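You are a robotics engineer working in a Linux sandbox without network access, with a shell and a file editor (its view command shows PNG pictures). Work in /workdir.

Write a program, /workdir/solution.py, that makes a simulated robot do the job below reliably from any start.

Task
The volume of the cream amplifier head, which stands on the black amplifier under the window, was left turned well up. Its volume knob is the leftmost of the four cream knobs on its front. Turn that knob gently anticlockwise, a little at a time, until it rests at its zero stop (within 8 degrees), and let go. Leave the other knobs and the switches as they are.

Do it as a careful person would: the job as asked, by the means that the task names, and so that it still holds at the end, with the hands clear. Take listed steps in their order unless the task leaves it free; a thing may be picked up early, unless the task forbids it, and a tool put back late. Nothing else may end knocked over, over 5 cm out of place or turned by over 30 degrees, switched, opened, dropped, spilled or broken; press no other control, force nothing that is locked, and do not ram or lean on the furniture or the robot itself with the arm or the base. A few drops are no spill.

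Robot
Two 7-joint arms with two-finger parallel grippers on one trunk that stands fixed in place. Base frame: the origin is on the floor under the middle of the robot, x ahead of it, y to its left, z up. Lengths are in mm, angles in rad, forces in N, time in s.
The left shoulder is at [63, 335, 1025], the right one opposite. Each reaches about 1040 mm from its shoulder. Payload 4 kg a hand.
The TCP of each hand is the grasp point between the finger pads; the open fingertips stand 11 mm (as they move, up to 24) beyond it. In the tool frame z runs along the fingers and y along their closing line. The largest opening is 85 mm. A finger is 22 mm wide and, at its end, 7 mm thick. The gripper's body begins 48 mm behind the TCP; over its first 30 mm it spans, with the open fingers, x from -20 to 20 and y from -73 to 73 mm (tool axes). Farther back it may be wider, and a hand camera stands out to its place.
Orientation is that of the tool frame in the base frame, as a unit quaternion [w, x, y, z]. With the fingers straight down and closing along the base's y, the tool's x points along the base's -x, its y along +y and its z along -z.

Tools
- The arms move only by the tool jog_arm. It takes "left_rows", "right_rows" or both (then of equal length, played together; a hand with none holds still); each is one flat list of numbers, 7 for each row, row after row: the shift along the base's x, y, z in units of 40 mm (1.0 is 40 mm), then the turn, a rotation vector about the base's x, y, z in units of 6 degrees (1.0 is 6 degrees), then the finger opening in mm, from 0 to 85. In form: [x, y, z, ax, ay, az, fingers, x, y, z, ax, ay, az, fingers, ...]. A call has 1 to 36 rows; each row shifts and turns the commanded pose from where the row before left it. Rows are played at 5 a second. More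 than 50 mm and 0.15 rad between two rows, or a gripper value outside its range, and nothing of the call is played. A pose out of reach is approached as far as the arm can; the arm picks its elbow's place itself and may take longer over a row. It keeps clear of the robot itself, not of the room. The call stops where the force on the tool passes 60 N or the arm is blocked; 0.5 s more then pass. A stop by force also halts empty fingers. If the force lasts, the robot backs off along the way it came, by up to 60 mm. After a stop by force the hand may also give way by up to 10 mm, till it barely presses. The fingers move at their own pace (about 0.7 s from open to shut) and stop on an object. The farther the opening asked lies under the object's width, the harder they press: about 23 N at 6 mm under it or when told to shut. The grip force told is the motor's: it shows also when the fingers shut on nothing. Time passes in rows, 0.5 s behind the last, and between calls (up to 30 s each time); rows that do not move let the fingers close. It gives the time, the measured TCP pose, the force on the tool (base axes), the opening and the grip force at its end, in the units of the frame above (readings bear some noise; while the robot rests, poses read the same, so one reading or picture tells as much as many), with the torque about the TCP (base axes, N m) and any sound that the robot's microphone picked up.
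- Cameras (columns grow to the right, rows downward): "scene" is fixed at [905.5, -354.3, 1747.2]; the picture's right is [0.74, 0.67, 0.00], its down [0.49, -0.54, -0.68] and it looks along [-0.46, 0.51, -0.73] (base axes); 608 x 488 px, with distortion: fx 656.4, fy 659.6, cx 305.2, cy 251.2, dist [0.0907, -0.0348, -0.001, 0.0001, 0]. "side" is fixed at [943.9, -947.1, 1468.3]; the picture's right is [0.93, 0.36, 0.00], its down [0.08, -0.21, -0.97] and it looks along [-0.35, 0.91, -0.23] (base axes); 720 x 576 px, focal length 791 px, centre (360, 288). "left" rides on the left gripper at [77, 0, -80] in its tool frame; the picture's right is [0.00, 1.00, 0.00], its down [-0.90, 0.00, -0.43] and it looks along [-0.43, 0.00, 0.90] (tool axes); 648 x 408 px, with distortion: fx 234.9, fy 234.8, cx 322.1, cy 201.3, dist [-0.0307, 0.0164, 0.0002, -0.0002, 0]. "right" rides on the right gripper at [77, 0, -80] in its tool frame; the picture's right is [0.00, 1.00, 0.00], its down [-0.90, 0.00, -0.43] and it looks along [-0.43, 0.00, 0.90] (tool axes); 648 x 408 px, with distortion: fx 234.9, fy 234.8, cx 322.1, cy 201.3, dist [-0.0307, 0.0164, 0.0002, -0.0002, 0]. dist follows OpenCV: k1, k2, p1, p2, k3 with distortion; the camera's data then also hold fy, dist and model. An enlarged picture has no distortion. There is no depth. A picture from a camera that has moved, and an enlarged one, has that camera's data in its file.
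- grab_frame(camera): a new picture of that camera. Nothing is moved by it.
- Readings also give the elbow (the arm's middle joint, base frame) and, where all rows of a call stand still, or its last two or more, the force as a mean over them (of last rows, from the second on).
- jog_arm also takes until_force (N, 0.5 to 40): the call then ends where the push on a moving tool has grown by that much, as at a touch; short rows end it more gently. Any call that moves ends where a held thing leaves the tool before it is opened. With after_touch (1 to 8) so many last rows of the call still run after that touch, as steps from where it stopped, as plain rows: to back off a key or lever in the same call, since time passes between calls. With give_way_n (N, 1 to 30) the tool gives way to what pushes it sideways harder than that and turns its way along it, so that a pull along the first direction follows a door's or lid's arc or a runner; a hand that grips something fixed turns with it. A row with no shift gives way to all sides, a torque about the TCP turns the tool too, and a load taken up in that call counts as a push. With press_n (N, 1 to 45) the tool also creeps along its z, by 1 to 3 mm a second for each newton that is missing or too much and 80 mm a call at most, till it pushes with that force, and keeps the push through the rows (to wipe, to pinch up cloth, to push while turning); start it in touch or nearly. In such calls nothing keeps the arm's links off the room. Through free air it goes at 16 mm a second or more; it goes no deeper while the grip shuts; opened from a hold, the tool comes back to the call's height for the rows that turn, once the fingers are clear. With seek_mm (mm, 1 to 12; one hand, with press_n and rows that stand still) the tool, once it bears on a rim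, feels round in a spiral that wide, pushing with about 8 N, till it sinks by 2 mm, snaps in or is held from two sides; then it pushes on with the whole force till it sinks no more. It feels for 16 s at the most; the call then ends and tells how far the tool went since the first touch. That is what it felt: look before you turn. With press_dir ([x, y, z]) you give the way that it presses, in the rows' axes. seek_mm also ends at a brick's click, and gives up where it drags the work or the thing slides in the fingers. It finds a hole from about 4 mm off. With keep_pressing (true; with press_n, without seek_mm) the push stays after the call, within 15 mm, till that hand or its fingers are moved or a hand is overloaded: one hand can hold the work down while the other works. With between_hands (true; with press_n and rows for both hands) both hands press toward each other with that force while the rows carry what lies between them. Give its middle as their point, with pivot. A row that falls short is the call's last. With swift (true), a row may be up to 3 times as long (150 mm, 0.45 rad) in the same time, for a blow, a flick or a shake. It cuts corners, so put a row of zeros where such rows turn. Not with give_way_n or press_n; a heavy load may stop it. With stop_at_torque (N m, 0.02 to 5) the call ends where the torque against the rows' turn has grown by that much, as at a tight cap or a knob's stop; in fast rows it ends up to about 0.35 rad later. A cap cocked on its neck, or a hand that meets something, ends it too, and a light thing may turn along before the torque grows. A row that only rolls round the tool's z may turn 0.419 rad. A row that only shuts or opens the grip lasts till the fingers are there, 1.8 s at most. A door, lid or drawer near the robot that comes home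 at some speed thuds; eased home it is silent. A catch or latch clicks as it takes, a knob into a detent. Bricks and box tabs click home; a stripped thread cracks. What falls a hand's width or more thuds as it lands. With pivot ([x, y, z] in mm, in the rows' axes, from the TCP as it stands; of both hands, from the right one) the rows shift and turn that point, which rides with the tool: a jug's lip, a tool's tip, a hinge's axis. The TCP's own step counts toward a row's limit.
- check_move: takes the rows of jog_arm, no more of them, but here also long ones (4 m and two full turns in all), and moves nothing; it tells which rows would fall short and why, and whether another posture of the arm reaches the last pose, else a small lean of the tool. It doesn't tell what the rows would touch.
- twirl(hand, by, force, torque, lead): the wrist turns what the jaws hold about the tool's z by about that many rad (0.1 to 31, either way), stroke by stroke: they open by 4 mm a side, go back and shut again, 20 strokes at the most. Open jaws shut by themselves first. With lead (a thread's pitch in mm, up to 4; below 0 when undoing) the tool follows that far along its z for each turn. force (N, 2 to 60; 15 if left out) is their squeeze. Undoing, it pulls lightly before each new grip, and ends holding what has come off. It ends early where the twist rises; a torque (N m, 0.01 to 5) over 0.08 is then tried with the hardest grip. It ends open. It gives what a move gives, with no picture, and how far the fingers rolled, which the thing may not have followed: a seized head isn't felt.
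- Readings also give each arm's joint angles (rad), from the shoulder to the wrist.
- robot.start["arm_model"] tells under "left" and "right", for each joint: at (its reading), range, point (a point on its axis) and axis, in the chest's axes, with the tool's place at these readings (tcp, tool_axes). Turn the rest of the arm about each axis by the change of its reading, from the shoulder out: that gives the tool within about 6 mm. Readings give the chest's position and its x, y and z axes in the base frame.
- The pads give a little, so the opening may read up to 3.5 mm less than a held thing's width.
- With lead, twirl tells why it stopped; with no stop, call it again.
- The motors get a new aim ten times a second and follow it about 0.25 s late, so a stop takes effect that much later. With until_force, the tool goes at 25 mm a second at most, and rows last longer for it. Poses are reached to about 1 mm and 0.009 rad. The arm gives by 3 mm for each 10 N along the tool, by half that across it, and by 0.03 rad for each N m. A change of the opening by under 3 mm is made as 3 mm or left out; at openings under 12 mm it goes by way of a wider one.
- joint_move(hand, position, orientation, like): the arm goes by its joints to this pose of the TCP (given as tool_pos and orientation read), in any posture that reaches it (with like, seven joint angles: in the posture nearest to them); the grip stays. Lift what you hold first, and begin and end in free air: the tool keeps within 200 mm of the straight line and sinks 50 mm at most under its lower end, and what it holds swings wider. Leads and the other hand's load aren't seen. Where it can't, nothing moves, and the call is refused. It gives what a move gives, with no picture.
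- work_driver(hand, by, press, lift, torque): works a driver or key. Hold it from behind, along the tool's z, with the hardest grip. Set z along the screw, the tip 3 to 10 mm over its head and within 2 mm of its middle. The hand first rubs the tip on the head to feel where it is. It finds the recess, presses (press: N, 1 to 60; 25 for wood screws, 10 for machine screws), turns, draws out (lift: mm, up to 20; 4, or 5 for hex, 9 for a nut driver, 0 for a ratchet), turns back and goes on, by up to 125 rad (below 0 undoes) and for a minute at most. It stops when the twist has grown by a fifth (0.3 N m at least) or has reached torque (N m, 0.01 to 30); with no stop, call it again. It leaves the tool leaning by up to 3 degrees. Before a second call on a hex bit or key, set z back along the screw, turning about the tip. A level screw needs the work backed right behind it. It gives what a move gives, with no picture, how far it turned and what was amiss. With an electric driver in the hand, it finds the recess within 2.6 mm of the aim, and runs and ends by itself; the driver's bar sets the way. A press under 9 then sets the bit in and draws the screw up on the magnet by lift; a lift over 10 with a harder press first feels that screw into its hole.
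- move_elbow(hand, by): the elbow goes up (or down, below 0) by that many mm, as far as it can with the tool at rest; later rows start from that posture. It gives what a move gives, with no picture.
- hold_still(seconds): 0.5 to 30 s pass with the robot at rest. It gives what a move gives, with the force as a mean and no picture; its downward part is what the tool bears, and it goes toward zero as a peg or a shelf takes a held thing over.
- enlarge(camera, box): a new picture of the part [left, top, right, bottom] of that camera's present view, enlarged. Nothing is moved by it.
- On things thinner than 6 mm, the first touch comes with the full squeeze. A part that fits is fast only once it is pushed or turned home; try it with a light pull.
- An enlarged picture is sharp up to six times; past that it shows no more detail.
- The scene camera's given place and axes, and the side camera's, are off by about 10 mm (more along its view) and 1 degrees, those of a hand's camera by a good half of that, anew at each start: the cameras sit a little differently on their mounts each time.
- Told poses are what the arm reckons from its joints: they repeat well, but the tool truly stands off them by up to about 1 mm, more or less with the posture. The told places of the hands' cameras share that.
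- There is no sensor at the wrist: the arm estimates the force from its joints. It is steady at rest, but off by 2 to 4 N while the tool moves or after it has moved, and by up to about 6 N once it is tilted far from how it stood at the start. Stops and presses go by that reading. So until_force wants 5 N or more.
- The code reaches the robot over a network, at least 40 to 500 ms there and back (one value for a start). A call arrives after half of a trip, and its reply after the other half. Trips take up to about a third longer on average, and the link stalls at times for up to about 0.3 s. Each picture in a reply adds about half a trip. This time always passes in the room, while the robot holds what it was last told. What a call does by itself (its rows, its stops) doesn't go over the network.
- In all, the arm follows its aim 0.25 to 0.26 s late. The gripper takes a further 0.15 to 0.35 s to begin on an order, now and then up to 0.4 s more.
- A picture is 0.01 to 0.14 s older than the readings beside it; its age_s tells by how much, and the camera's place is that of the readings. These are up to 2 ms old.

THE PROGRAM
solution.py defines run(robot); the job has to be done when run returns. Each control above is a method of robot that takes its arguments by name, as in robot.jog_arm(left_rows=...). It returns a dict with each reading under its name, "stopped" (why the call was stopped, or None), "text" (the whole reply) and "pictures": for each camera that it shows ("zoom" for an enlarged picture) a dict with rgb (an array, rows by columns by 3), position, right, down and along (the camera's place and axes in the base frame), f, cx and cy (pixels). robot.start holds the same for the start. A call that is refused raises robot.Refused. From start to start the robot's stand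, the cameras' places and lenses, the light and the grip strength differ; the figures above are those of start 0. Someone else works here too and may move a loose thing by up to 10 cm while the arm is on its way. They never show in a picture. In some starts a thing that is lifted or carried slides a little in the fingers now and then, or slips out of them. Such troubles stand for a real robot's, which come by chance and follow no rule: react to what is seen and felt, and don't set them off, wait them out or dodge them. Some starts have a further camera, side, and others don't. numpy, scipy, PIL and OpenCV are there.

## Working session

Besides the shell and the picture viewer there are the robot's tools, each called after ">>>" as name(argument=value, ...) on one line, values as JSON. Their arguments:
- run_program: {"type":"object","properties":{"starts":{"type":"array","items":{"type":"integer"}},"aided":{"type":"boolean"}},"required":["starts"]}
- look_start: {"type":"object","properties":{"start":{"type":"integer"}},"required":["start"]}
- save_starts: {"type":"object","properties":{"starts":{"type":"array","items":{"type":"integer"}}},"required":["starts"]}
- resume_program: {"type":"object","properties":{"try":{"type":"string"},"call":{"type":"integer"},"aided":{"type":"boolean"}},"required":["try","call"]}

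Start 0 reads:
time: 0.0
left_tool_pos: [351.5, 133.5, 1242.6]
left_orientation: [-0.001, 0.001, 1.0, 0.001]
left_wrist_force: [0.0, 0.0, 0.0]
left_ft_torque: [0.0, 0.0, 0.0]
left_grip_width: 85.2
left_grip_force: 0.0
left_joint angles: [0.555, 0.14, -0.044, 1.072, 0.007, 1.932, 2.546]
left_elbow: [111.9, 304.0, 1442.1]
right_tool_pos: [360.0, -109.1, 1219.0]
right_orientation: [0.001, 0.0, 1.0, 0.0]
right_wrist_force: [0.0, 0.0, 0.0]
right_ft_torque: [0.0, 0.0, 0.0]
right_grip_width: 85.2
right_grip_force: 0.2
right_joint angles: [0.611, 0.171, -0.028, 1.114, 0.005, 1.857, 2.505]
right_elbow: [121.0, -294.1, 1440.1]
chest position: [0.0, -0.0, 1024.8]
chest axes: [[1.0, -0.0002, 0.0], [0.0002, 1.0, 0.0], [0.0, 0.0, 1.0]]
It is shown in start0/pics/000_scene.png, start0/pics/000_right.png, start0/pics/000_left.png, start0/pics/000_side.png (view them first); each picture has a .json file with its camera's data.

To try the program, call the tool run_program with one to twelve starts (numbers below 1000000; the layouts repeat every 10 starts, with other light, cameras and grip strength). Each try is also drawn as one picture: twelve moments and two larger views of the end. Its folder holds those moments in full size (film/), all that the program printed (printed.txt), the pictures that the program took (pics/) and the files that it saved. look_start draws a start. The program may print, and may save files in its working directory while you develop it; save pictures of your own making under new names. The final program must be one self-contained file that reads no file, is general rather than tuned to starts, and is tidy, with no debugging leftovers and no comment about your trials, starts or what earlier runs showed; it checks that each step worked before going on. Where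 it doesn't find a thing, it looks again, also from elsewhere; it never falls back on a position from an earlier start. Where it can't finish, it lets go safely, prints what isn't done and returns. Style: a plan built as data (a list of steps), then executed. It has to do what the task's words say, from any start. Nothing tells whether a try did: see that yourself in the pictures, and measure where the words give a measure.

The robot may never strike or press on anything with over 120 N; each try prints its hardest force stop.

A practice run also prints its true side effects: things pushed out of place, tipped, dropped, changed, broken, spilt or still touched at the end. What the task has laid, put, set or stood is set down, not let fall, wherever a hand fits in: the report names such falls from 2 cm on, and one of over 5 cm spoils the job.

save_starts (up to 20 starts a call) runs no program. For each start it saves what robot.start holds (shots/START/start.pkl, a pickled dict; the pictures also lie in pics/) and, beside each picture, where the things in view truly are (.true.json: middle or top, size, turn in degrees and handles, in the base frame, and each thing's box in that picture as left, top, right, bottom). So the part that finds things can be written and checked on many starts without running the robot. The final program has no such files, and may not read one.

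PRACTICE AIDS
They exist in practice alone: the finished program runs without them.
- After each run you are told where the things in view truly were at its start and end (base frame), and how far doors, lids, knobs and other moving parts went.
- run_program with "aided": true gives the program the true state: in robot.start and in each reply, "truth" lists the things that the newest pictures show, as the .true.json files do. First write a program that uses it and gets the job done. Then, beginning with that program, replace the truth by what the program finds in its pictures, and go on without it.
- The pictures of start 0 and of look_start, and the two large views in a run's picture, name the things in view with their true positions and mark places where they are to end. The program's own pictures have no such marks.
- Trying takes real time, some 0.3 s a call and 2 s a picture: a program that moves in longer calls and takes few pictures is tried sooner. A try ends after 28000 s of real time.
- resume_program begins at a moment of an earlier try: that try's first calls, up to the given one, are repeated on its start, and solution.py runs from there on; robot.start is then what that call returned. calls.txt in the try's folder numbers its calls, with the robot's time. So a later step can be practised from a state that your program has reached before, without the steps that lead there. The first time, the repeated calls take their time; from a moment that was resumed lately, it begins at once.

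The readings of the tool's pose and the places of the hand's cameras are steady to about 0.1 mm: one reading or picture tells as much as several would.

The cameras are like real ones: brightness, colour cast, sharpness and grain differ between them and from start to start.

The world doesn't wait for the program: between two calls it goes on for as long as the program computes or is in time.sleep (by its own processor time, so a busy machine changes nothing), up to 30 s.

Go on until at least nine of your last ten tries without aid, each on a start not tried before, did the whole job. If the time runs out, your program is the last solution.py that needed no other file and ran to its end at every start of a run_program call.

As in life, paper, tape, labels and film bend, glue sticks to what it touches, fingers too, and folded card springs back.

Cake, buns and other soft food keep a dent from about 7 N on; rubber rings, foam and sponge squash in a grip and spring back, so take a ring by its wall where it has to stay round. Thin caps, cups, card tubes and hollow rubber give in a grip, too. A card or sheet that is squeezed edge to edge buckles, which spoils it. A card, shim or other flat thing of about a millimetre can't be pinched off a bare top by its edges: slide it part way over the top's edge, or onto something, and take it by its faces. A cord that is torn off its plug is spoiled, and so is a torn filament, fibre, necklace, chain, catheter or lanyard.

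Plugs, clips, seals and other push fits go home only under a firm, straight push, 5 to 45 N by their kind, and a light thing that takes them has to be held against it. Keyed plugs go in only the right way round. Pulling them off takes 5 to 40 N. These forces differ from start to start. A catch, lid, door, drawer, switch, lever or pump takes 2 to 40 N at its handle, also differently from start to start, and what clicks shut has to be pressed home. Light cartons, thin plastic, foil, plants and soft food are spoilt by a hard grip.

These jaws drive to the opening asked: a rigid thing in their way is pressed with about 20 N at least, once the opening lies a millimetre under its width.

```bash
cd /workdir; ls -laR . | head -50; cat start0/pics/*.json
```

```text
.:
total 16
drwxr-xr-x  4 agent agent 4096 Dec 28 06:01 .
drwxr-xr-x 22 root  root  4096 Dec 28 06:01 ..
drwxr-xr-x  2 agent agent 4096 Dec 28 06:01 pics
drwxr-xr-x  3 agent agent 4096 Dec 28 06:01 start0

./pics:
total 8
drwxr-xr-x 2 agent agent 4096 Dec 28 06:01 .
drwxr-xr-x 4 agent agent 4096 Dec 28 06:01 ..

./start0:
total 12
drwxr-xr-x 3 agent agent 4096 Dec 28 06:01 .
drwxr-xr-x 4 agent agent 4096 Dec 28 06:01 ..
drwxr-xr-x 2 agent agent 4096 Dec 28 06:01 pics

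./start0/pics:
total 1928
drwxr-xr-x 2 agent agent   4096 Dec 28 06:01 .
drwxr-xr-x 3 agent agent   4096 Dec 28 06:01 ..
-rw-r--r-- 1 agent agent    273 Jan  1  1970 000_left.json
-rw-r--r-- 1 agent agent 494095 Jan  1  1970 000_left.png
-rw-r--r-- 1 agent agent    275 Jan  1  1970 000_right.json
-rw-r--r-- 1 agent agent 435355 Jan  1  1970 000_right.png
-rw-r--r-- 1 agent agent    273 Jan  1  1970 000_scene.json
-rw-r--r-- 1 agent agent 404557 Jan  1  1970 000_scene.png
-rw-r--r-- 1 agent agent    195 Jan  1  1970 000_side.json
-rw-r--r-- 1 agent agent 606515 Jan  1  1970 000_side.png
{"position": [275.9, 133.5, 1322.4], "right": [0.0033, 1.0, 0.0007], "down": [0.9032, -0.0033, 0.4292], "along": [0.4292, -0.0008, -0.9032], "f": 234.9, "cx": 322.1, "cy": 201.3, "fy": 234.8, "dist": [-0.0307, 0.0164, 0.0002, -0.0002, 0], "model": "radial", "age_s": 0.038}{"position": [283.0, -109.4, 1298.3], "right": [0.0023, 1.0, -0.0012], "down": [0.9021, -0.0016, 0.4316], "along": [0.4316, -0.0021, -0.9021], "f": 234.9, "cx": 322.1, "cy": 201.3, "fy": 234.8, "dist": [-0.0307, 0.0164, 0.0002, -0.0002, 0], "model": "radial", "age_s": 0.028}{"position": [905.5, -354.3, 1747.2], "right": [0.7434, 0.6688, 0.0], "down": [0.488, -0.5424, -0.6839], "along": [-0.4574, 0.5084, -0.7296], "f": 656.4, "cx": 305.2, "cy": 251.2, "fy": 659.6, "dist": [0.0907, -0.0348, -0.001, 0.0001, 0], "model": "radial", "age_s": 0.058}{"position": [943.9, -947.1, 1468.3], "right": [0.9332, 0.3593, 0.0], "down": [0.0823, -0.2137, -0.9734], "along": [-0.3498, 0.9084, -0.229], "f": 791.3, "cx": 360.0, "cy": 288.0, "age_s": 0.039}
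```

View /workdir/start0/pics/000_scene.png

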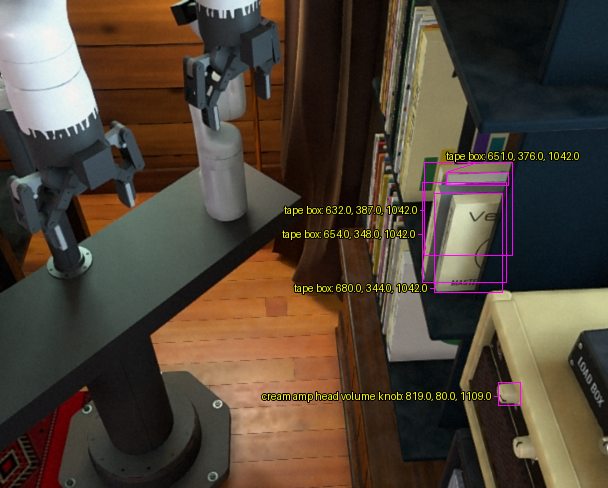

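View /workdir/start0/pics/000_side.png

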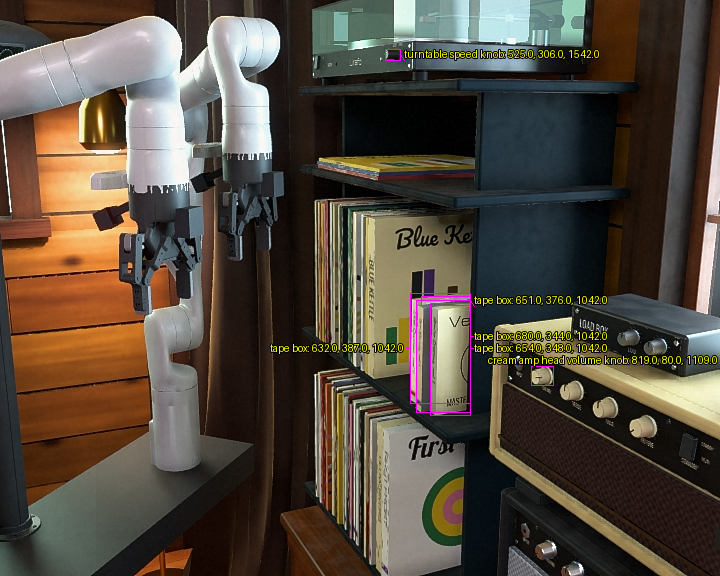

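View /workdir/start0/pics/000_left.png

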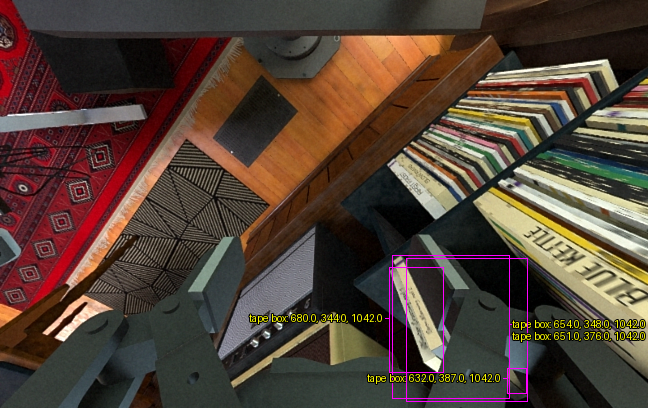

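View /workdir/start0/pics/000_right.png

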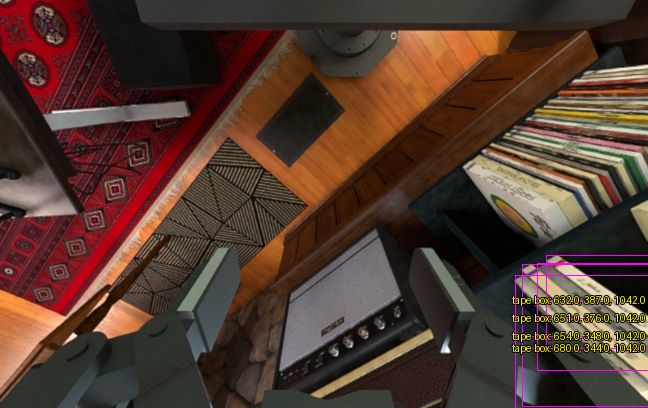

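>>> save_starts(starts=[0,1,2,3,4,5,6,7,8,9,10,11,12,13,14,15,16,17,18,19])

```text
shots/0: start.pkl, pics/000_scene.true.json, pics/000_right.true.json, pics/000_left.true.json, pics/000_side.true.json
shots/1: start.pkl, pics/000_scene.true.json, pics/000_right.true.json, pics/000_left.true.json, pics/000_side.true.json
shots/2: start.pkl, pics/000_scene.true.json, pics/000_right.true.json, pics/000_left.true.json, pics/000_side.true.json
shots/3: start.pkl, pics/000_scene.true.json, pics/000_right.true.json, pics/000_left.true.json, pics/000_side.true.json
shots/4: start.pkl, pics/000_scene.true.json, pics/000_right.true.json, pics/000_left.true.json, pics/000_side.true.json
shots/5: start.pkl, pics/000_scene.true.json, pics/000_right.true.json, pics/000_left.true.json, pics/000_side.true.json
shots/6: start.pkl, pics/000_scene.true.json, pics/000_right.true.json, pics/000_left.true.json, pics/000_side.true.json
shots/7: start.pkl, pics/000_scene.true.json, pics/000_right.true.json, pics/000_left.true.json, pics/000_side.true.json
shots/8: start.pkl, pics/000_scene.true.json, pics/000_right.true.json, pics/000_left.true.json, pics/000_side.true.json
shots/9: start.pkl, pics/000_scene.true.json, pics/000_right.true.json, pics/000_left.true.json, pics/000_side.true.json
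shots/10: start.pkl, pics/000_scene.true.json, pics/000_right.true.json, pics/000_left.true.json, pics/000_side.true.json
shots/11: start.pkl, pics/000_scene.true.json, pics/000_right.true.json, pics/000_left.true.json, pics/000_side.true.json
shots/12: start.pkl, pics/000_scene.true.json, pics/000_right.true.json, pics/000_left.true.json, pics/000_side.true.json
shots/13: start.pkl, pics/000_scene.true.json, pics/000_right.true.json, pics/000_left.true.json, pics/000_side.true.json
shots/14: start.pkl, pics/000_scene.true.json, pics/000_right.true.json, pics/000_left.true.json, pics/000_side.true.json
shots/15: start.pkl, pics/000_scene.true.json, pics/000_right.true.json, pics/000_left.true.json, pics/000_side.true.json
shots/16: start.pkl, pics/000_scene.true.json, pics/000_right.true.json, pics/000_left.true.json, pics/000_side.true.json
shots/17: start.pkl, pics/000_scene.true.json, pics/000_right.true.json, pics/000_left.true.json, pics/000_side.true.json
shots/18: start.pkl, pics/000_scene.true.json, pics/000_right.true.json, pics/000_left.true.json, pics/000_side.true.json
shots/19: start.pkl, pics/000_scene.true.json, pics/000_right.true.json, pics/000_left.true.json, pics/000_side.true.json
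```

```bash
cd /workdir; ls shots/0 shots/0/pics; cat shots/0/pics/000_side.true.json; echo; python3 -c "
import pickle,json
import numpy as np
s=pickle.load(open('shots/0/start.pkl','rb'))
for k,v in s.items():
    if k=='pictures':
        for c,p in v.items(): print(c,{a:(b if a!='rgb' else b.shape) for a,b in p.items()})
    else: print(k,':',v)
for i in range(20):
    s=pickle.load(open(f'shots/{i}/start.pkl','rb'))
    print(i,list(s['pictures']),s['left_tool_pos'],s['right_tool_pos'],s['chest position'], s['pictures']['scene']['position'])
    for c in s['pictures']:
        t=json.load(open(f'shots/{i}/pics/000_{c}.true.json'))
        for x in (t if isinstance(t,list) else t.get('things',t)):
            if 'volume' in str(x): print('   ',c,x)
"; nproc; python3 -c "import cv2,scipy,numpy;print(cv2.__version__,scipy.__version__,numpy.__version__)"
```

```text
shots/0:
pics
start.pkl

shots/0/pics:
000_left.json
000_left.png
000_left.true.json
000_right.json
000_right.png
000_right.true.json
000_scene.json
000_scene.png
000_scene.true.json
000_side.json
000_side.png
000_side.true.json
{"time_s": 0.0, "things": [{"name": "cream amp head volume knob", "centre": [819.0, 80.0, 1109.0], "handles": [[817.0, 78.0, 1109.0]], "moves": "turns", "axis": [0.71, 0.71, 0.0], "pivot": [826.0, 87.0, 1109.0], "now": 210.0, "shut_open": [0.0, 270.0], "box": [531, 366, 553, 385]}, {"name": "turntable speed knob", "centre": [525.0, 306.0, 1542.0], "handles": [[523.0, 304.0, 1542.0]], "moves": "turns", "axis": [0.71, 0.71, 0.0], "pivot": [533.0, 313.0, 1542.0], "now": 0.0, "shut_open": [0.0, 60.0], "box": [385, 49, 400, 60]}, {"name": "tape box", "centre": [654.0, 348.0, 1042.0], "size": [20.0, 185.0, 185.0], "yaw": -45.0, "tilt": 0, "foot_top_z": [950.0, 1135.0], "box": [416, 300,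 470, 412]}, {"name": "tape box", "centre": [632.0, 387.0, 1042.0], "size": [20.0, 185.0, 185.0], "yaw": -45.0, "tilt": 0, "foot_top_z": [950.0, 1135.0], "box": [410, 293, 470, 403]}, {"name": "tape box", "centre": [651.0, 376.0, 1042.0], "size": [20.0, 185.0, 185.0], "yaw": -45.0, "tilt": 0, "foot_top_z": [950.0, 1135.0], "box": [421, 296, 470, 305]}, {"name": "tape box", "centre": [680.0, 344.0, 1042.0], "size": [20.0, 185.0, 185.0], "yaw": -45.0, "tilt": 0, "foot_top_z": [950.0, 1135.0], "box": [430, 303, 470, 415]}]}
stopped : None
text : time: 0.0
left_tool_pos: [351.5, 133.5, 1242.6]
left_orientation: [-0.001, 0.001, 1.0, 0.001]
left_wrist_force: [0.0, 0.0, 0.0]
left_ft_torque: [0.0, 0.0, 0.0]
left_grip_width: 85.2
left_grip_force: 0.0
left_joint angles: [0.555, 0.14, -0.044, 1.072, 0.007, 1.932, 2.546]
left_elbow: [111.9, 304.0, 1442.1]
right_tool_pos: [360.0, -109.1, 1219.0]
right_orientation: [0.001, 0.0, 1.0, 0.0]
right_wrist_force: [0.0, 0.0, 0.0]
right_ft_torque: [0.0, 0.0, 0.0]
right_grip_width: 85.2
right_grip_force: 0.2
right_joint angles: [0.611, 0.171, -0.028, 1.114, 0.005, 1.857, 2.505]
right_elbow: [121.0, -294.1, 1440.1]
chest position: [0.0, -0.0, 1024.8]
chest axes: [[1.0, -0.0002, 0.0], [0.0002, 1.0, 0.0], [0.0, 0.0, 1.0]]
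time : 0.0
left_tool_pos : [351.5, 133.5, 1242.6]
left_orientation : [-0.001, 0.001, 1.0, 0.001]
left_wrist_force : [0.0, 0.0, 0.0]
left_ft_torque : [0.0, 0.0, 0.0]
left_grip_width : 85.2
left_grip_force : 0.0
left_joint angles : [0.555, 0.14, -0.044, 1.072, 0.007, 1.932, 2.546]
left_elbow : [111.9, 304.0, 1442.1]
right_tool_pos : [360.0, -109.1, 1219.0]
right_orientation : [0.001, 0.0, 1.0, 0.0]
right_wrist_force : [0.0, 0.0, 0.0]
right_ft_torque : [0.0, 0.0, 0.0]
right_grip_width : 85.2
right_grip_force : 0.2
right_joint angles : [0.611, 0.171, -0.028, 1.114, 0.005, 1.857, 2.505]
right_elbow : [121.0, -294.1, 1440.1]
chest position : [0.0, -0.0, 1024.8]
chest axes : [[1.0, -0.0002, 0.0], [0.0002, 1.0, 0.0], [0.0, 0.0, 1.0]]
scene {'position': array([ 905.5, -354.3, 1747.2]), 'right': array([0.7434, 0.6688, 0.    ]), 'down': array([ 0.488 , -0.5424, -0.6839]), 'along': array([-0.4574,  0.5084, -0.7296]), 'f': 656.4, 'cx': 305.2, 'cy': 251.2, 'fy': 659.6, 'dist': array([ 0.0907, -0.0348, -0.001 ,  0.0001,  0.    ]), 'model': 'radial', 'age_s': 0.058, 'rgb': (488, 608, 3)}
right {'position': array([ 283. , -109.4, 1298.3]), 'right': array([ 0.0023,  1.    , -0.0012]), 'down': array([ 0.9021, -0.0016,  0.4316]), 'along': array([ 0.4316, -0.0021, -0.9021]), 'f': 234.9, 'cx': 322.1, 'cy': 201.3, 'fy': 234.8, 'dist': array([-0.0307,  0.0164,  0.0002, -0.0002,  0.    ]), 'model': 'radial', 'age_s': 0.028, 'rgb': (408, 648, 3)}
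left {'position': array([ 275.9,  133.5, 1322.4]), 'right': array([3.3e-03, 1.0e+00, 7.0e-04]), 'down': array([ 0.9032, -0.0033,  0.4292]), 'along': array([ 4.292e-01, -8.000e-04, -9.032e-01]), 'f': 234.9, 'cx': 322.1, 'cy': 201.3, 'fy': 234.8, 'dist': array([-0.0307,  0.0164,  0.0002, -0.0002,  0.    ]), 'model': 'radial', 'age_s': 0.038, 'rgb': (408, 648, 3)}
side {'position': array([ 943.9, -947.1, 1468.3]), 'right': array([0.9332, 0.3593, 0.    ]), 'down': array([ 0.0823, -0.2137, -0.9734]), 'along': array([-0.3498,  0.9084, -0.229 ]), 'f': 791.3, 'cx': 360.0, 'cy': 288.0, 'age_s': 0.039, 'rgb': (576, 720, 3)}
arm_model : {'left': {'at': [0.55501, 0.13945, -0.04328, 1.07198, 0.00646, 1.93278, 2.54696], 'range': [[-3.05433, 3.05433], [-2.19911, 2.19911], [-3.05433, 3.05433], [0.03491, 2.53073], [-3.05433, 3.05433], [-2.04204, 2.04204], [-3.05433, 3.05433]], 'point': [[60.0, 330.0, -128.4], [62.8, 334.6, 0.0], [91.1, 324.6, 208.3], [112.3, 303.9, 416.7], [270.3, 189.2, 490.1], [352.3, 133.4, 527.3], [351.8, 133.5, 359.9]], 'axis': [[0.0, 0.0, -1.0], [0.5269, 0.8499, 0.0], [0.1182, -0.0733, 0.9903], [0.5629, 0.8265, -0.006], [0.7749, -0.5252, 0.3518], [0.561, 0.8278, 0.0], [-0.0021, 0.0014, -1.0]], 'slides': [False, False, False, False, False, False, False], 'tcp': [351.5, 133.7, 217.8], 'tool_axes': [[-1.0, 0.001, 0.0021], [0.001, 1.0, 0.0014], [-0.0021, 0.0014, -1.0]]}, 'right': {'at': [0.61156, 0.17017, -0.02723, 1.11335, 0.00559, 1.85755, 2.50472], 'range': [[-3.05433, 3.05433], [-2.19911, 2.19911], [-3.05433, 3.05433], [0.03491, 2.53073], [-3.05433, 3.05433], [-2.04204, 2.04204], [-3.05433, 3.05433]], 'point': [[60.0, -330.0, -128.4], [63.1, -334.4, 0.0], [95.9, -319.2, 207.3], [121.3, -293.6, 414.7], [278.2, -169.5, 473.8], [359.7, -109.0, 503.8], [359.8, -108.9,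 336.4]], 'axis': [[0.0, 0.0, 1.0], [-0.5742, 0.8187, 0.0], [-0.1387, -0.0972, -0.9856], [-0.596, 0.803, 0.0046], [-0.7708, -0.5705, -0.2833], [-0.5947, 0.8039, -0.0008], [-0.0009, 0.0003, 1.0]], 'slides': [False, False, False, False, False, False, False], 'tcp': [359.9, -108.9, 194.3], 'tool_axes': [[-1.0, 0.0, -0.0009], [0.0, 1.0, -0.0003], [0.0009, -0.0003, -1.0]]}}
0 ['scene', 'right', 'left', 'side'] [351.5, 133.5, 1242.6] [360.0, -109.1, 1219.0] [0.0, -0.0, 1024.8] [ 905.5 -354.3 1747.2]
    scene {'name': 'cream amp head volume knob', 'centre': [819.0, 80.0, 1109.0], 'handles': [[817.0, 78.0, 1109.0]], 'moves': 'turns', 'axis': [0.71, 0.71, 0.0], 'pivot': [826.0, 87.0, 1109.0], 'now': 210.0, 'shut_open': [0.0, 270.0], 'box': [498, 382, 520, 405]}
    right {'name': 'cream amp head volume knob', 'centre': [819.0, 80.0, 1109.0], 'handles': [[817.0, 78.0, 1109.0]], 'moves': 'turns', 'axis': [0.71, 0.71, 0.0], 'pivot': [826.0, 87.0, 1109.0], 'now': 210.0, 'shut_open': [0.0, 270.0]}
    left {'name': 'cream amp head volume knob', 'centre': [819.0, 80.0, 1109.0], 'handles': [[817.0, 78.0, 1109.0]], 'moves': 'turns', 'axis': [0.71, 0.71, 0.0], 'pivot': [826.0, 87.0, 1109.0], 'now': 210.0, 'shut_open': [0.0, 270.0]}
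    side {'name': 'cream amp head volume knob', 'centre': [819.0, 80.0, 1109.0], 'handles': [[817.0, 78.0, 1109.0]], 'moves': 'turns', 'axis': [0.71, 0.71, 0.0], 'pivot': [826.0, 87.0, 1109.0], 'now': 210.0, 'shut_open': [0.0, 270.0], 'box': [531, 366, 553, 385]}
1 ['scene', 'right', 'left', 'side'] [349.8, 138.1, 1251.9] [315.8, -204.9, 1219.6] [0.1, 0.0, 1024.9] [ 883.4 -503.  1690.7]
    scene {'name': 'cream amp head volume knob', 'centre': [783.0, -27.0, 1109.0], 'handles': [[782.0, -28.0, 1109.0]], 'moves': 'turns', 'axis': [0.71, 0.71, 0.0], 'pivot': [791.0, -19.0, 1109.0], 'now': 210.0, 'shut_open': [0.0, 270.0], 'box': [515, 377, 542, 402]}
    right {'name': 'cream amp head volume knob', 'centre': [783.0, -27.0, 1109.0], 'handles': [[782.0, -28.0, 1109.0]], 'moves': 'turns', 'axis': [0.71, 0.71, 0.0], 'pivot': [791.0, -19.0, 1109.0], 'now': 210.0, 'shut_open': [0.0, 270.0]}
    left {'name': 'cream amp head volume knob', 'centre': [783.0, -27.0, 1109.0], 'handles': [[782.0, -28.0, 1109.0]], 'moves': 'turns', 'axis': [0.71, 0.71, 0.0], 'pivot': [791.0, -19.0, 1109.0], 'now': 210.0, 'shut_open': [0.0, 270.0], 'box': [228, 391, 246, 409]}
    side {'name': 'cream amp head volume knob', 'centre': [783.0, -27.0, 1109.0], 'handles': [[782.0, -28.0, 1109.0]], 'moves': 'turns', 'axis': [0.71, 0.71, 0.0], 'pivot': [791.0, -19.0, 1109.0], 'now': 210.0, 'shut_open': [0.0, 270.0], 'box': [461, 315, 480, 336]}
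2 ['scene', 'right', 'left', 'side'] [360.6, 107.5, 1219.2] [340.1, -159.8, 1219.2] [-0.0, 0.0, 1024.9] [ 858.7 -526.4 1682.6]
    scene {'name': 'cream amp head volume knob', 'centre': [819.0, 9.0, 1109.0], 'handles': [[817.0, 7.0, 1109.0]], 'moves': 'turns', 'axis': [0.71, 0.71, 0.0], 'pivot': [826.0, 16.0, 1109.0], 'now': 210.0, 'shut_open': [0.0, 270.0], 'box': [514, 359, 541, 383]}
    right {'name': 'cream amp head volume knob', 'centre': [819.0, 9.0, 1109.0], 'handles': [[817.0, 7.0, 1109.0]], 'moves': 'turns', 'axis': [0.71, 0.71, 0.0], 'pivot': [826.0, 16.0, 1109.0], 'now': 210.0, 'shut_open': [0.0, 270.0]}
    left {'name': 'cream amp head volume knob', 'centre': [819.0, 9.0, 1109.0], 'handles': [[817.0, 7.0, 1109.0]], 'moves': 'turns', 'axis': [0.71, 0.71, 0.0], 'pivot': [826.0, 16.0, 1109.0], 'now': 210.0, 'shut_open': [0.0, 270.0]}
    side {'name': 'cream amp head volume knob', 'centre': [819.0, 9.0, 1109.0], 'handles': [[817.0, 7.0, 1109.0]], 'moves': 'turns', 'axis': [0.71, 0.71, 0.0], 'pivot': [826.0, 16.0, 1109.0], 'now': 210.0, 'shut_open': [0.0, 270.0], 'box': [539, 367, 559, 388]}
3 ['scene', 'right', 'left', 'side'] [357.8, 116.9, 1219.0] [354.7, -124.7, 1218.8] [0.0, 0.0, 1024.8] [ 578.4 -599.2 1628.5]
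    scene {'name': 'cream amp head volume knob', 'centre': [783.0, 44.0, 1109.0], 'handles': [[782.0, 43.0, 1109.0]], 'moves': 'turns', 'axis': [0.71, 0.71, 0.0], 'pivot': [791.0, 52.0, 1109.0], 'now': 210.0, 'shut_open': [0.0, 270.0], 'box': [491, 317, 516, 340]}
    right {'name': 'cream amp head volume knob', 'centre': [783.0, 44.0, 1109.0], 'handles': [[782.0, 43.0, 1109.0]], 'moves': 'turns', 'axis': [0.71, 0.71, 0.0], 'pivot': [791.0, 52.0, 1109.0], 'now': 210.0, 'shut_open': [0.0, 270.0]}
    left {'name': 'cream amp head volume knob', 'centre': [783.0, 44.0, 1109.0], 'handles': [[782.0, 43.0, 1109.0]], 'moves': 'turns', 'axis': [0.71, 0.71, 0.0], 'pivot': [791.0, 52.0, 1109.0], 'now': 210.0, 'shut_open': [0.0, 270.0]}
    side {'name': 'cream amp head volume knob', 'centre': [783.0, 44.0, 1109.0], 'handles': [[782.0, 43.0, 1109.0]], 'moves': 'turns', 'axis': [0.71, 0.71, 0.0], 'pivot': [791.0, 52.0, 1109.0], 'now': 210.0, 'shut_open': [0.0, 270.0], 'box': [515, 385, 535, 404]}
4 ['scene', 'right', 'left', 'side'] [344.8, 149.7, 1219.3] [360.6, -107.0, 1219.2] [-0.1, 0.0, 1024.8] [ 923.2 -266.  1791.7]
    scene {'name': 'cream amp head volume knob', 'centre': [819.0, 80.0, 1109.0], 'handles': [[817.0, 78.0, 1109.0]], 'moves': 'turns', 'axis': [0.71, 0.71, 0.0], 'pivot': [826.0, 87.0, 1109.0], 'now': 210.0, 'shut_open': [0.0, 270.0], 'box': [495, 415, 510, 436]}
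    right {'name': 'cream amp head volume knob', 'centre': [819.0, 80.0, 1109.0], 'handles': [[817.0, 78.0, 1109.0]], 'moves': 'turns', 'axis': [0.71, 0.71, 0.0], 'pivot': [826.0, 87.0, 1109.0], 'now': 210.0, 'shut_open': [0.0, 270.0]}
    left {'name': 'cream amp head volume knob', 'centre': [819.0, 80.0, 1109.0], 'handles': [[817.0, 78.0, 1109.0]], 'moves': 'turns', 'axis': [0.71, 0.71, 0.0], 'pivot': [826.0, 87.0, 1109.0], 'now': 210.0, 'shut_open': [0.0, 270.0]}
    side {'name': 'cream amp head volume knob', 'centre': [819.0, 80.0, 1109.0], 'handles': [[817.0, 78.0, 1109.0]], 'moves': 'turns', 'axis': [0.71, 0.71, 0.0], 'pivot': [826.0, 87.0, 1109.0], 'now': 210.0, 'shut_open': [0.0, 270.0], 'box': [530, 362, 551, 381]}
5 ['scene', 'right', 'left', 'side'] [368.2, 77.8, 1219.1] [313.2, -209.1, 1218.9] [-0.1, -0.2, 1024.7] [ 902.8 -388.4 1774.7]
    scene {'name': 'cream amp head volume knob', 'centre': [783.0, -27.0, 1109.0], 'handles': [[782.0, -28.0, 1109.0]], 'moves': 'turns', 'axis': [0.71, 0.71, 0.0], 'pivot': [791.0, -19.0, 1109.0], 'now': 210.0, 'shut_open': [0.0, 270.0], 'box': [479, 396, 495, 418]}
    right {'name': 'cream amp head volume knob', 'centre': [783.0, -27.0, 1109.0], 'handles': [[782.0, -28.0, 1109.0]], 'moves': 'turns', 'axis': [0.71, 0.71, 0.0], 'pivot': [791.0, -19.0, 1109.0], 'now': 210.0, 'shut_open': [0.0, 270.0]}
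    left {'name': 'cream amp head volume knob', 'centre': [783.0, -27.0, 1109.0], 'handles': [[782.0, -28.0, 1109.0]], 'moves': 'turns', 'axis': [0.71, 0.71, 0.0], 'pivot': [791.0, -19.0, 1109.0], 'now': 210.0, 'shut_open': [0.0, 270.0]}
    side {'name': 'cream amp head volume knob', 'centre': [783.0, -27.0, 1109.0], 'handles': [[782.0, -28.0, 1109.0]], 'moves': 'turns', 'axis': [0.71, 0.71, 0.0], 'pivot': [791.0, -19.0, 1109.0], 'now': 210.0, 'shut_open': [0.0, 270.0], 'box': [532, 370, 553, 390]}
6 ['scene', 'right', 'left', 'side'] [359.8, 110.0, 1219.0] [322.4, -193.6, 1218.9] [-0.0, -0.2, 1024.7] [ 967.9 -471.4 1666.9]
    scene {'name': 'cream amp head volume knob', 'centre': [819.0, 9.0, 1109.0], 'handles': [[817.0, 7.0, 1109.0]], 'moves': 'turns', 'axis': [0.71, 0.71, 0.0], 'pivot': [826.0, 16.0, 1109.0], 'now': 210.0, 'shut_open': [0.0, 270.0], 'box': [514, 384, 538, 409]}
    right {'name': 'cream amp head volume knob', 'centre': [819.0, 9.0, 1109.0], 'handles': [[817.0, 7.0, 1109.0]], 'moves': 'turns', 'axis': [0.71, 0.71, 0.0], 'pivot': [826.0, 16.0, 1109.0], 'now': 210.0, 'shut_open': [0.0, 270.0]}
    left {'name': 'cream amp head volume knob', 'centre': [819.0, 9.0, 1109.0], 'handles': [[817.0, 7.0, 1109.0]], 'moves': 'turns', 'axis': [0.71, 0.71, 0.0], 'pivot': [826.0, 16.0, 1109.0], 'now': 210.0, 'shut_open': [0.0, 270.0]}
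    side {'name': 'cream amp head volume knob', 'centre': [819.0, 9.0, 1109.0], 'handles': [[817.0, 7.0, 1109.0]], 'moves': 'turns', 'axis': [0.71, 0.71, 0.0], 'pivot': [826.0, 16.0, 1109.0], 'now': 210.0, 'shut_open': [0.0, 270.0], 'box': [537, 355, 557, 377]}
7 ['scene', 'right', 'left', 'side'] [338.3, 164.4, 1219.1] [331.4, -178.6, 1254.4] [0.1, -0.2, 1024.9] [ 944.7 -399.2 1679.2]
    scene {'name': 'cream amp head volume knob', 'centre': [783.0, 44.0, 1109.0], 'handles': [[782.0, 43.0, 1109.0]], 'moves': 'turns', 'axis': [0.71, 0.71, 0.0], 'pivot': [791.0, 52.0, 1109.0], 'now': 210.0, 'shut_open': [0.0, 270.0], 'box': [501, 389, 522, 413]}
    right {'name': 'cream amp head volume knob', 'centre': [783.0, 44.0, 1109.0], 'handles': [[782.0, 43.0, 1109.0]], 'moves': 'turns', 'axis': [0.71, 0.71, 0.0], 'pivot': [791.0, 52.0, 1109.0], 'now': 210.0, 'shut_open': [0.0, 270.0]}
    left {'name': 'cream amp head volume knob', 'centre': [783.0, 44.0, 1109.0], 'handles': [[782.0, 43.0, 1109.0]], 'moves': 'turns', 'axis': [0.71, 0.71, 0.0], 'pivot': [791.0, 52.0, 1109.0], 'now': 210.0, 'shut_open': [0.0, 270.0]}
    side {'name': 'cream amp head volume knob', 'centre': [783.0, 44.0, 1109.0], 'handles': [[782.0, 43.0, 1109.0]], 'moves': 'turns', 'axis': [0.71, 0.71, 0.0], 'pivot': [791.0, 52.0, 1109.0], 'now': 210.0, 'shut_open': [0.0, 270.0], 'box': [602, 377, 630, 402]}
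8 ['scene', 'right', 'left', 'side'] [355.5, 122.7, 1219.4] [341.1, -160.3, 1219.1] [-0.0, -0.1, 1024.9] [ 877.  -292.4 1832.2]
    scene {'name': 'cream amp head volume knob', 'centre': [819.0, 80.0, 1109.0], 'handles': [[817.0, 78.0, 1109.0]], 'moves': 'turns', 'axis': [0.71, 0.71, 0.0], 'pivot': [826.0, 87.0, 1109.0], 'now': 210.0, 'shut_open': [0.0, 270.0], 'box': [487, 395, 503, 415]}
    right {'name': 'cream amp head volume knob', 'centre': [819.0, 80.0, 1109.0], 'handles': [[817.0, 78.0, 1109.0]], 'moves': 'turns', 'axis': [0.71, 0.71, 0.0], 'pivot': [826.0, 87.0, 1109.0], 'now': 210.0, 'shut_open': [0.0, 270.0]}
    left {'name': 'cream amp head volume knob', 'centre': [819.0, 80.0, 1109.0], 'handles': [[817.0, 78.0, 1109.0]], 'moves': 'turns', 'axis': [0.71, 0.71, 0.0], 'pivot': [826.0, 87.0, 1109.0], 'now': 210.0, 'shut_open': [0.0, 270.0]}
    side {'name': 'cream amp head volume knob', 'centre': [819.0, 80.0, 1109.0], 'handles': [[817.0, 78.0, 1109.0]], 'moves': 'turns', 'axis': [0.71, 0.71, 0.0], 'pivot': [826.0, 87.0, 1109.0], 'now': 210.0, 'shut_open': [0.0, 270.0], 'box': [606, 366, 634, 391]}
9 ['scene', 'right', 'left', 'side'] [367.8, 79.7, 1219.0] [329.9, -181.6, 1219.6] [-0.1, -0.1, 1024.9] [ 617.7 -498.7 1815.2]
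    scene {'name': 'cream amp head volume knob', 'centre': [783.0, -27.0, 1109.0], 'handles': [[782.0, -28.0, 1109.0]], 'moves': 'turns', 'axis': [0.71, 0.71, 0.0], 'pivot': [791.0, -19.0, 1109.0], 'now': 210.0, 'shut_open': [0.0, 270.0], 'box': [520, 301, 545, 325]}
    right {'name': 'cream amp head volume knob', 'centre': [783.0, -27.0, 1109.0], 'handles': [[782.0, -28.0, 1109.0]], 'moves': 'turns', 'axis': [0.71, 0.71, 0.0], 'pivot': [791.0, -19.0, 1109.0], 'now': 210.0, 'shut_open': [0.0, 270.0]}
    left {'name': 'cream amp head volume knob', 'centre': [783.0, -27.0, 1109.0], 'handles': [[782.0, -28.0, 1109.0]], 'moves': 'turns', 'axis': [0.71, 0.71, 0.0], 'pivot': [791.0, -19.0, 1109.0], 'now': 210.0, 'shut_open': [0.0, 270.0]}
    side {'name': 'cream amp head volume knob', 'centre': [783.0, -27.0, 1109.0], 'handles': [[782.0, -28.0, 1109.0]], 'moves': 'turns', 'axis': [0.71, 0.71, 0.0], 'pivot': [791.0, -19.0, 1109.0], 'now': 210.0, 'shut_open': [0.0, 270.0], 'box': [528, 362, 549, 384]}
10 ['scene', 'right', 'left', 'side'] [329.9, 180.6, 1241.1] [335.9, -169.7, 1219.0] [0.1, 0.1, 1024.8] [ 980.5 -817.7 1794.8]
    scene {'name': 'cream amp head volume knob', 'centre': [819.0, 80.0, 1109.0], 'handles': [[817.0, 78.0, 1109.0]], 'moves': 'turns', 'axis': [0.71, 0.71, 0.0], 'pivot': [826.0, 87.0, 1109.0], 'now': 210.0, 'shut_open': [0.0, 270.0], 'box': [460, 331, 476, 347]}
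    right {'name': 'cream amp head volume knob', 'centre': [819.0, 80.0, 1109.0], 'handles': [[817.0, 78.0, 1109.0]], 'moves': 'turns', 'axis': [0.71, 0.71, 0.0], 'pivot': [826.0, 87.0, 1109.0], 'now': 210.0, 'shut_open': [0.0, 270.0]}
    left {'name': 'cream amp head volume knob', 'centre': [819.0, 80.0, 1109.0], 'handles': [[817.0, 78.0, 1109.0]], 'moves': 'turns', 'axis': [0.71, 0.71, 0.0], 'pivot': [826.0, 87.0, 1109.0], 'now': 210.0, 'shut_open': [0.0, 270.0]}
    side {'name': 'cream amp head volume knob', 'centre': [819.0, 80.0, 1109.0], 'handles': [[817.0, 78.0, 1109.0]], 'moves': 'turns', 'axis': [0.71, 0.71, 0.0], 'pivot': [826.0, 87.0, 1109.0], 'now': 210.0, 'shut_open': [0.0, 270.0], 'box': [478, 324, 498, 345]}
11 ['scene', 'right', 'left', 'side'] [359.5, 111.1, 1250.4] [308.2, -215.2, 1219.5] [-0.1, 0.1, 1024.8] [ 749.  -403.8 1858.8]
    scene {'name': 'cream amp head volume knob', 'centre': [783.0, -26.0, 1109.0], 'handles': [[782.0, -28.0, 1109.0]], 'moves': 'turns', 'axis': [0.71, 0.71, 0.0], 'pivot': [791.0, -19.0, 1109.0], 'now': 210.0, 'shut_open': [0.0, 270.0], 'box': [511, 371, 533, 392]}
    right {'name': 'cream amp head volume knob', 'centre': [783.0, -26.0, 1109.0], 'handles': [[782.0, -28.0, 1109.0]], 'moves': 'turns', 'axis': [0.71, 0.71, 0.0], 'pivot': [791.0, -19.0, 1109.0], 'now': 210.0, 'shut_open': [0.0, 270.0]}
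    left {'name': 'cream amp head volume knob', 'centre': [783.0, -26.0, 1109.0], 'handles': [[782.0, -28.0, 1109.0]], 'moves': 'turns', 'axis': [0.71, 0.71, 0.0], 'pivot': [791.0, -19.0, 1109.0], 'now': 210.0, 'shut_open': [0.0, 270.0]}
    side {'name': 'cream amp head volume knob', 'centre': [783.0, -26.0, 1109.0], 'handles': [[782.0, -28.0, 1109.0]], 'moves': 'turns', 'axis': [0.71, 0.71, 0.0], 'pivot': [791.0, -19.0, 1109.0], 'now': 210.0, 'shut_open': [0.0, 270.0], 'box': [528, 383, 544, 402]}
12 ['scene', 'right', 'left', 'side'] [365.9, 87.7, 1219.0] [319.5, -199.2, 1219.4] [-0.0, -0.1, 1024.7] [ 630.3 -556.1 1790.3]
    scene {'name': 'cream amp head volume knob', 'centre': [819.0, 9.0, 1109.0], 'handles': [[817.0, 7.0, 1109.0]], 'moves': 'turns', 'axis': [0.71, 0.71, 0.0], 'pivot': [826.0, 16.0, 1109.0], 'now': 210.0, 'shut_open': [0.0, 270.0], 'box': [517, 308, 542, 331]}
    right {'name': 'cream amp head volume knob', 'centre': [819.0, 9.0, 1109.0], 'handles': [[817.0, 7.0, 1109.0]], 'moves': 'turns', 'axis': [0.71, 0.71, 0.0], 'pivot': [826.0, 16.0, 1109.0], 'now': 210.0, 'shut_open': [0.0, 270.0]}
    left {'name': 'cream amp head volume knob', 'centre': [819.0, 9.0, 1109.0], 'handles': [[817.0, 7.0, 1109.0]], 'moves': 'turns', 'axis': [0.71, 0.71, 0.0], 'pivot': [826.0, 16.0, 1109.0], 'now': 210.0, 'shut_open': [0.0, 270.0]}
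    side {'name': 'cream amp head volume knob', 'centre': [819.0, 9.0, 1109.0], 'handles': [[817.0, 7.0, 1109.0]], 'moves': 'turns', 'axis': [0.71, 0.71, 0.0], 'pivot': [826.0, 16.0, 1109.0], 'now': 210.0, 'shut_open': [0.0, 270.0], 'box': [528, 346, 548, 367]}
13 ['scene', 'right', 'left', 'side'] [359.6, 112.8, 1253.1] [343.2, -153.9, 1219.2] [0.1, -0.0, 1024.8] [ 727.3 -404.4 1813.1]
    scene {'name': 'cream amp head volume knob', 'centre': [783.0, 44.0, 1109.0], 'handles': [[782.0, 43.0, 1109.0]], 'moves': 'turns', 'axis': [0.71, 0.71, 0.0], 'pivot': [791.0, 52.0, 1109.0], 'now': 210.0, 'shut_open': [0.0, 270.0], 'box': [491, 338, 516, 362]}
    right {'name': 'cream amp head volume knob', 'centre': [783.0, 44.0, 1109.0], 'handles': [[782.0, 43.0, 1109.0]], 'moves': 'turns', 'axis': [0.71, 0.71, 0.0], 'pivot': [791.0, 52.0, 1109.0], 'now': 210.0, 'shut_open': [0.0, 270.0]}
    left {'name': 'cream amp head volume knob', 'centre': [783.0, 44.0, 1109.0], 'handles': [[782.0, 43.0, 1109.0]], 'moves': 'turns', 'axis': [0.71, 0.71, 0.0], 'pivot': [791.0, 52.0, 1109.0], 'now': 210.0, 'shut_open': [0.0, 270.0]}
    side {'name': 'cream amp head volume knob', 'centre': [783.0, 44.0, 1109.0], 'handles': [[782.0, 43.0, 1109.0]], 'moves': 'turns', 'axis': [0.71, 0.71, 0.0], 'pivot': [791.0, 52.0, 1109.0], 'now': 210.0, 'shut_open': [0.0, 270.0], 'box': [540, 374, 562, 394]}
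14 ['scene', 'right', 'left', 'side'] [343.3, 152.7, 1219.8] [338.8, -163.9, 1244.9] [-0.1, -0.0, 1024.7] [ 717.8 -369.6 1863.1]
    scene {'name': 'cream amp head volume knob', 'centre': [819.0, 80.0, 1109.0], 'handles': [[817.0, 78.0, 1109.0]], 'moves': 'turns', 'axis': [0.71, 0.71, 0.0], 'pivot': [826.0, 87.0, 1109.0], 'now': 210.0, 'shut_open': [0.0, 270.0], 'box': [533, 318, 559, 339]}
    right {'name': 'cream amp head volume knob', 'centre': [819.0, 80.0, 1109.0], 'handles': [[817.0, 78.0, 1109.0]], 'moves': 'turns', 'axis': [0.71, 0.71, 0.0], 'pivot': [826.0, 87.0, 1109.0], 'now': 210.0, 'shut_open': [0.0, 270.0]}
    left {'name': 'cream amp head volume knob', 'centre': [819.0, 80.0, 1109.0], 'handles': [[817.0, 78.0, 1109.0]], 'moves': 'turns', 'axis': [0.71, 0.71, 0.0], 'pivot': [826.0, 87.0, 1109.0], 'now': 210.0, 'shut_open': [0.0, 270.0]}
    side {'name': 'cream amp head volume knob', 'centre': [819.0, 80.0, 1109.0], 'handles': [[817.0, 78.0, 1109.0]], 'moves': 'turns', 'axis': [0.71, 0.71, 0.0], 'pivot': [826.0, 87.0, 1109.0], 'now': 210.0, 'shut_open': [0.0, 270.0], 'box': [621, 446, 652, 480]}
15 ['scene', 'right', 'left', 'side'] [352.5, 134.0, 1219.2] [339.9, -161.1, 1219.0] [0.0, -0.2, 1024.8] [ 720.1 -549.5 1721.3]
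    scene {'name': 'cream amp head volume knob', 'centre': [783.0, -27.0, 1109.0], 'handles': [[782.0, -28.0, 1109.0]], 'moves': 'turns', 'axis': [0.71, 0.71, 0.0], 'pivot': [791.0, -19.0, 1109.0], 'now': 210.0, 'shut_open': [0.0, 270.0], 'box': [502, 333, 528, 357]}
    right {'name': 'cream amp head volume knob', 'centre': [783.0, -27.0, 1109.0], 'handles': [[782.0, -28.0, 1109.0]], 'moves': 'turns', 'axis': [0.71, 0.71, 0.0], 'pivot': [791.0, -19.0, 1109.0], 'now': 210.0, 'shut_open': [0.0, 270.0]}
    left {'name': 'cream amp head volume knob', 'centre': [783.0, -27.0, 1109.0], 'handles': [[782.0, -28.0, 1109.0]], 'moves': 'turns', 'axis': [0.71, 0.71, 0.0], 'pivot': [791.0, -19.0, 1109.0], 'now': 210.0, 'shut_open': [0.0, 270.0]}
    side {'name': 'cream amp head volume knob', 'centre': [783.0, -27.0, 1109.0], 'handles': [[782.0, -28.0, 1109.0]], 'moves': 'turns', 'axis': [0.71, 0.71, 0.0], 'pivot': [791.0, -19.0, 1109.0], 'now': 210.0, 'shut_open': [0.0, 270.0], 'box': [506, 375, 527, 395]}
16 ['scene', 'right', 'left', 'side'] [359.2, 112.0, 1218.8] [331.9, -177.5, 1219.2] [0.1, -0.2, 1024.9] [ 641.9 -505.1 1815.5]
    scene {'name': 'cream amp head volume knob', 'centre': [819.0, 9.0, 1109.0], 'handles': [[817.0, 7.0, 1109.0]], 'moves': 'turns', 'axis': [0.71, 0.71, 0.0], 'pivot': [826.0, 16.0, 1109.0], 'now': 210.0, 'shut_open': [0.0, 270.0], 'box': [507, 300, 532, 323]}
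    right {'name': 'cream amp head volume knob', 'centre': [819.0, 9.0, 1109.0], 'handles': [[817.0, 7.0, 1109.0]], 'moves': 'turns', 'axis': [0.71, 0.71, 0.0], 'pivot': [826.0, 16.0, 1109.0], 'now': 210.0, 'shut_open': [0.0, 270.0]}
    left {'name': 'cream amp head volume knob', 'centre': [819.0, 9.0, 1109.0], 'handles': [[817.0, 7.0, 1109.0]], 'moves': 'turns', 'axis': [0.71, 0.71, 0.0], 'pivot': [826.0, 16.0, 1109.0], 'now': 210.0, 'shut_open': [0.0, 270.0]}
    side {'name': 'cream amp head volume knob', 'centre': [819.0, 9.0, 1109.0], 'handles': [[817.0, 7.0, 1109.0]], 'moves': 'turns', 'axis': [0.71, 0.71, 0.0], 'pivot': [826.0, 16.0, 1109.0], 'now': 210.0, 'shut_open': [0.0, 270.0], 'box': [549, 372, 571, 392]}
17 ['scene', 'right', 'left', 'side'] [352.9, 130.7, 1218.6] [340.9, -159.4, 1218.9] [-0.1, -0.0, 1024.9] [ 975.  -433.4 1603. ]
    scene {'name': 'cream amp head volume knob', 'centre': [783.0, 44.0, 1109.0], 'handles': [[782.0, 43.0, 1109.0]], 'moves': 'turns', 'axis': [0.71, 0.71, 0.0], 'pivot': [791.0, 52.0, 1109.0], 'now': 210.0, 'shut_open': [0.0, 270.0], 'box': [503, 365, 528, 390]}
    right {'name': 'cream amp head volume knob', 'centre': [783.0, 44.0, 1109.0], 'handles': [[782.0, 43.0, 1109.0]], 'moves': 'turns', 'axis': [0.71, 0.71, 0.0], 'pivot': [791.0, 52.0, 1109.0], 'now': 210.0, 'shut_open': [0.0, 270.0]}
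    left {'name': 'cream amp head volume knob', 'centre': [783.0, 44.0, 1109.0], 'handles': [[782.0, 43.0, 1109.0]], 'moves': 'turns', 'axis': [0.71, 0.71, 0.0], 'pivot': [791.0, 52.0, 1109.0], 'now': 210.0, 'shut_open': [0.0, 270.0]}
    side {'name': 'cream amp head volume knob', 'centre': [783.0, 44.0, 1109.0], 'handles': [[782.0, 43.0, 1109.0]], 'moves': 'turns', 'axis': [0.71, 0.71, 0.0], 'pivot': [791.0, 52.0, 1109.0], 'now': 210.0, 'shut_open': [0.0, 270.0], 'box': [468, 350, 488, 373]}
18 ['scene', 'right', 'left', 'side'] [335.8, 168.3, 1218.8] [346.4, -147.3, 1218.7] [0.2, 0.1, 1024.7] [ 938.3 -696.3 1960.4]
    scene {'name': 'cream amp head volume knob', 'centre': [819.0, 80.0, 1109.0], 'handles': [[817.0, 78.0, 1109.0]], 'moves': 'turns', 'axis': [0.71, 0.71, 0.0], 'pivot': [826.0, 87.0, 1109.0], 'now': 210.0, 'shut_open': [0.0, 270.0], 'box': [457, 318, 474, 333]}
    right {'name': 'cream amp head volume knob', 'centre': [819.0, 80.0, 1109.0], 'handles': [[817.0, 78.0, 1109.0]], 'moves': 'turns', 'axis': [0.71, 0.71, 0.0], 'pivot': [826.0, 87.0, 1109.0], 'now': 210.0, 'shut_open': [0.0, 270.0]}
    left {'name': 'cream amp head volume knob', 'centre': [819.0, 80.0, 1109.0], 'handles': [[817.0, 78.0, 1109.0]], 'moves': 'turns', 'axis': [0.71, 0.71, 0.0], 'pivot': [826.0, 87.0, 1109.0], 'now': 210.0, 'shut_open': [0.0, 270.0]}
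    side {'name': 'cream amp head volume knob', 'centre': [819.0, 80.0, 1109.0], 'handles': [[817.0, 78.0, 1109.0]], 'moves': 'turns', 'axis': [0.71, 0.71, 0.0], 'pivot': [826.0, 87.0, 1109.0], 'now': 210.0, 'shut_open': [0.0, 270.0], 'box': [534, 358, 554, 376]}
19 ['scene', 'right', 'left', 'side'] [360.4, 108.3, 1219.3] [312.9, -209.0, 1218.8] [0.1, -0.1, 1024.6] [ 919.9 -466.9 1699. ]
    scene {'name': 'cream amp head volume knob', 'centre': [783.0, -27.0, 1109.0], 'handles': [[782.0, -28.0, 1109.0]], 'moves': 'turns', 'axis': [0.71, 0.71, 0.0], 'pivot': [791.0, -19.0, 1109.0], 'now': 210.0, 'shut_open': [0.0, 270.0], 'box': [495, 391, 518, 413]}
    right {'name': 'cream amp head volume knob', 'centre': [783.0, -27.0, 1109.0], 'handles': [[782.0, -28.0, 1109.0]], 'moves': 'turns', 'axis': [0.71, 0.71, 0.0], 'pivot': [791.0, -19.0, 1109.0], 'now': 210.0, 'shut_open': [0.0, 270.0]}
    left {'name': 'cream amp head volume knob', 'centre': [783.0, -27.0, 1109.0], 'handles': [[782.0, -28.0, 1109.0]], 'moves': 'turns', 'axis': [0.71, 0.71, 0.0], 'pivot': [791.0, -19.0, 1109.0], 'now': 210.0, 'shut_open': [0.0, 270.0]}
    side {'name': 'cream amp head volume knob', 'centre': [783.0, -27.0, 1109.0], 'handles': [[782.0, -28.0, 1109.0]], 'moves': 'turns', 'axis': [0.71, 0.71, 0.0], 'pivot': [791.0, -19.0, 1109.0], 'now': 210.0, 'shut_open': [0.0, 270.0], 'box': [533, 365, 554, 384]}
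2
4.12.0 1.16.1 2.3.5
```

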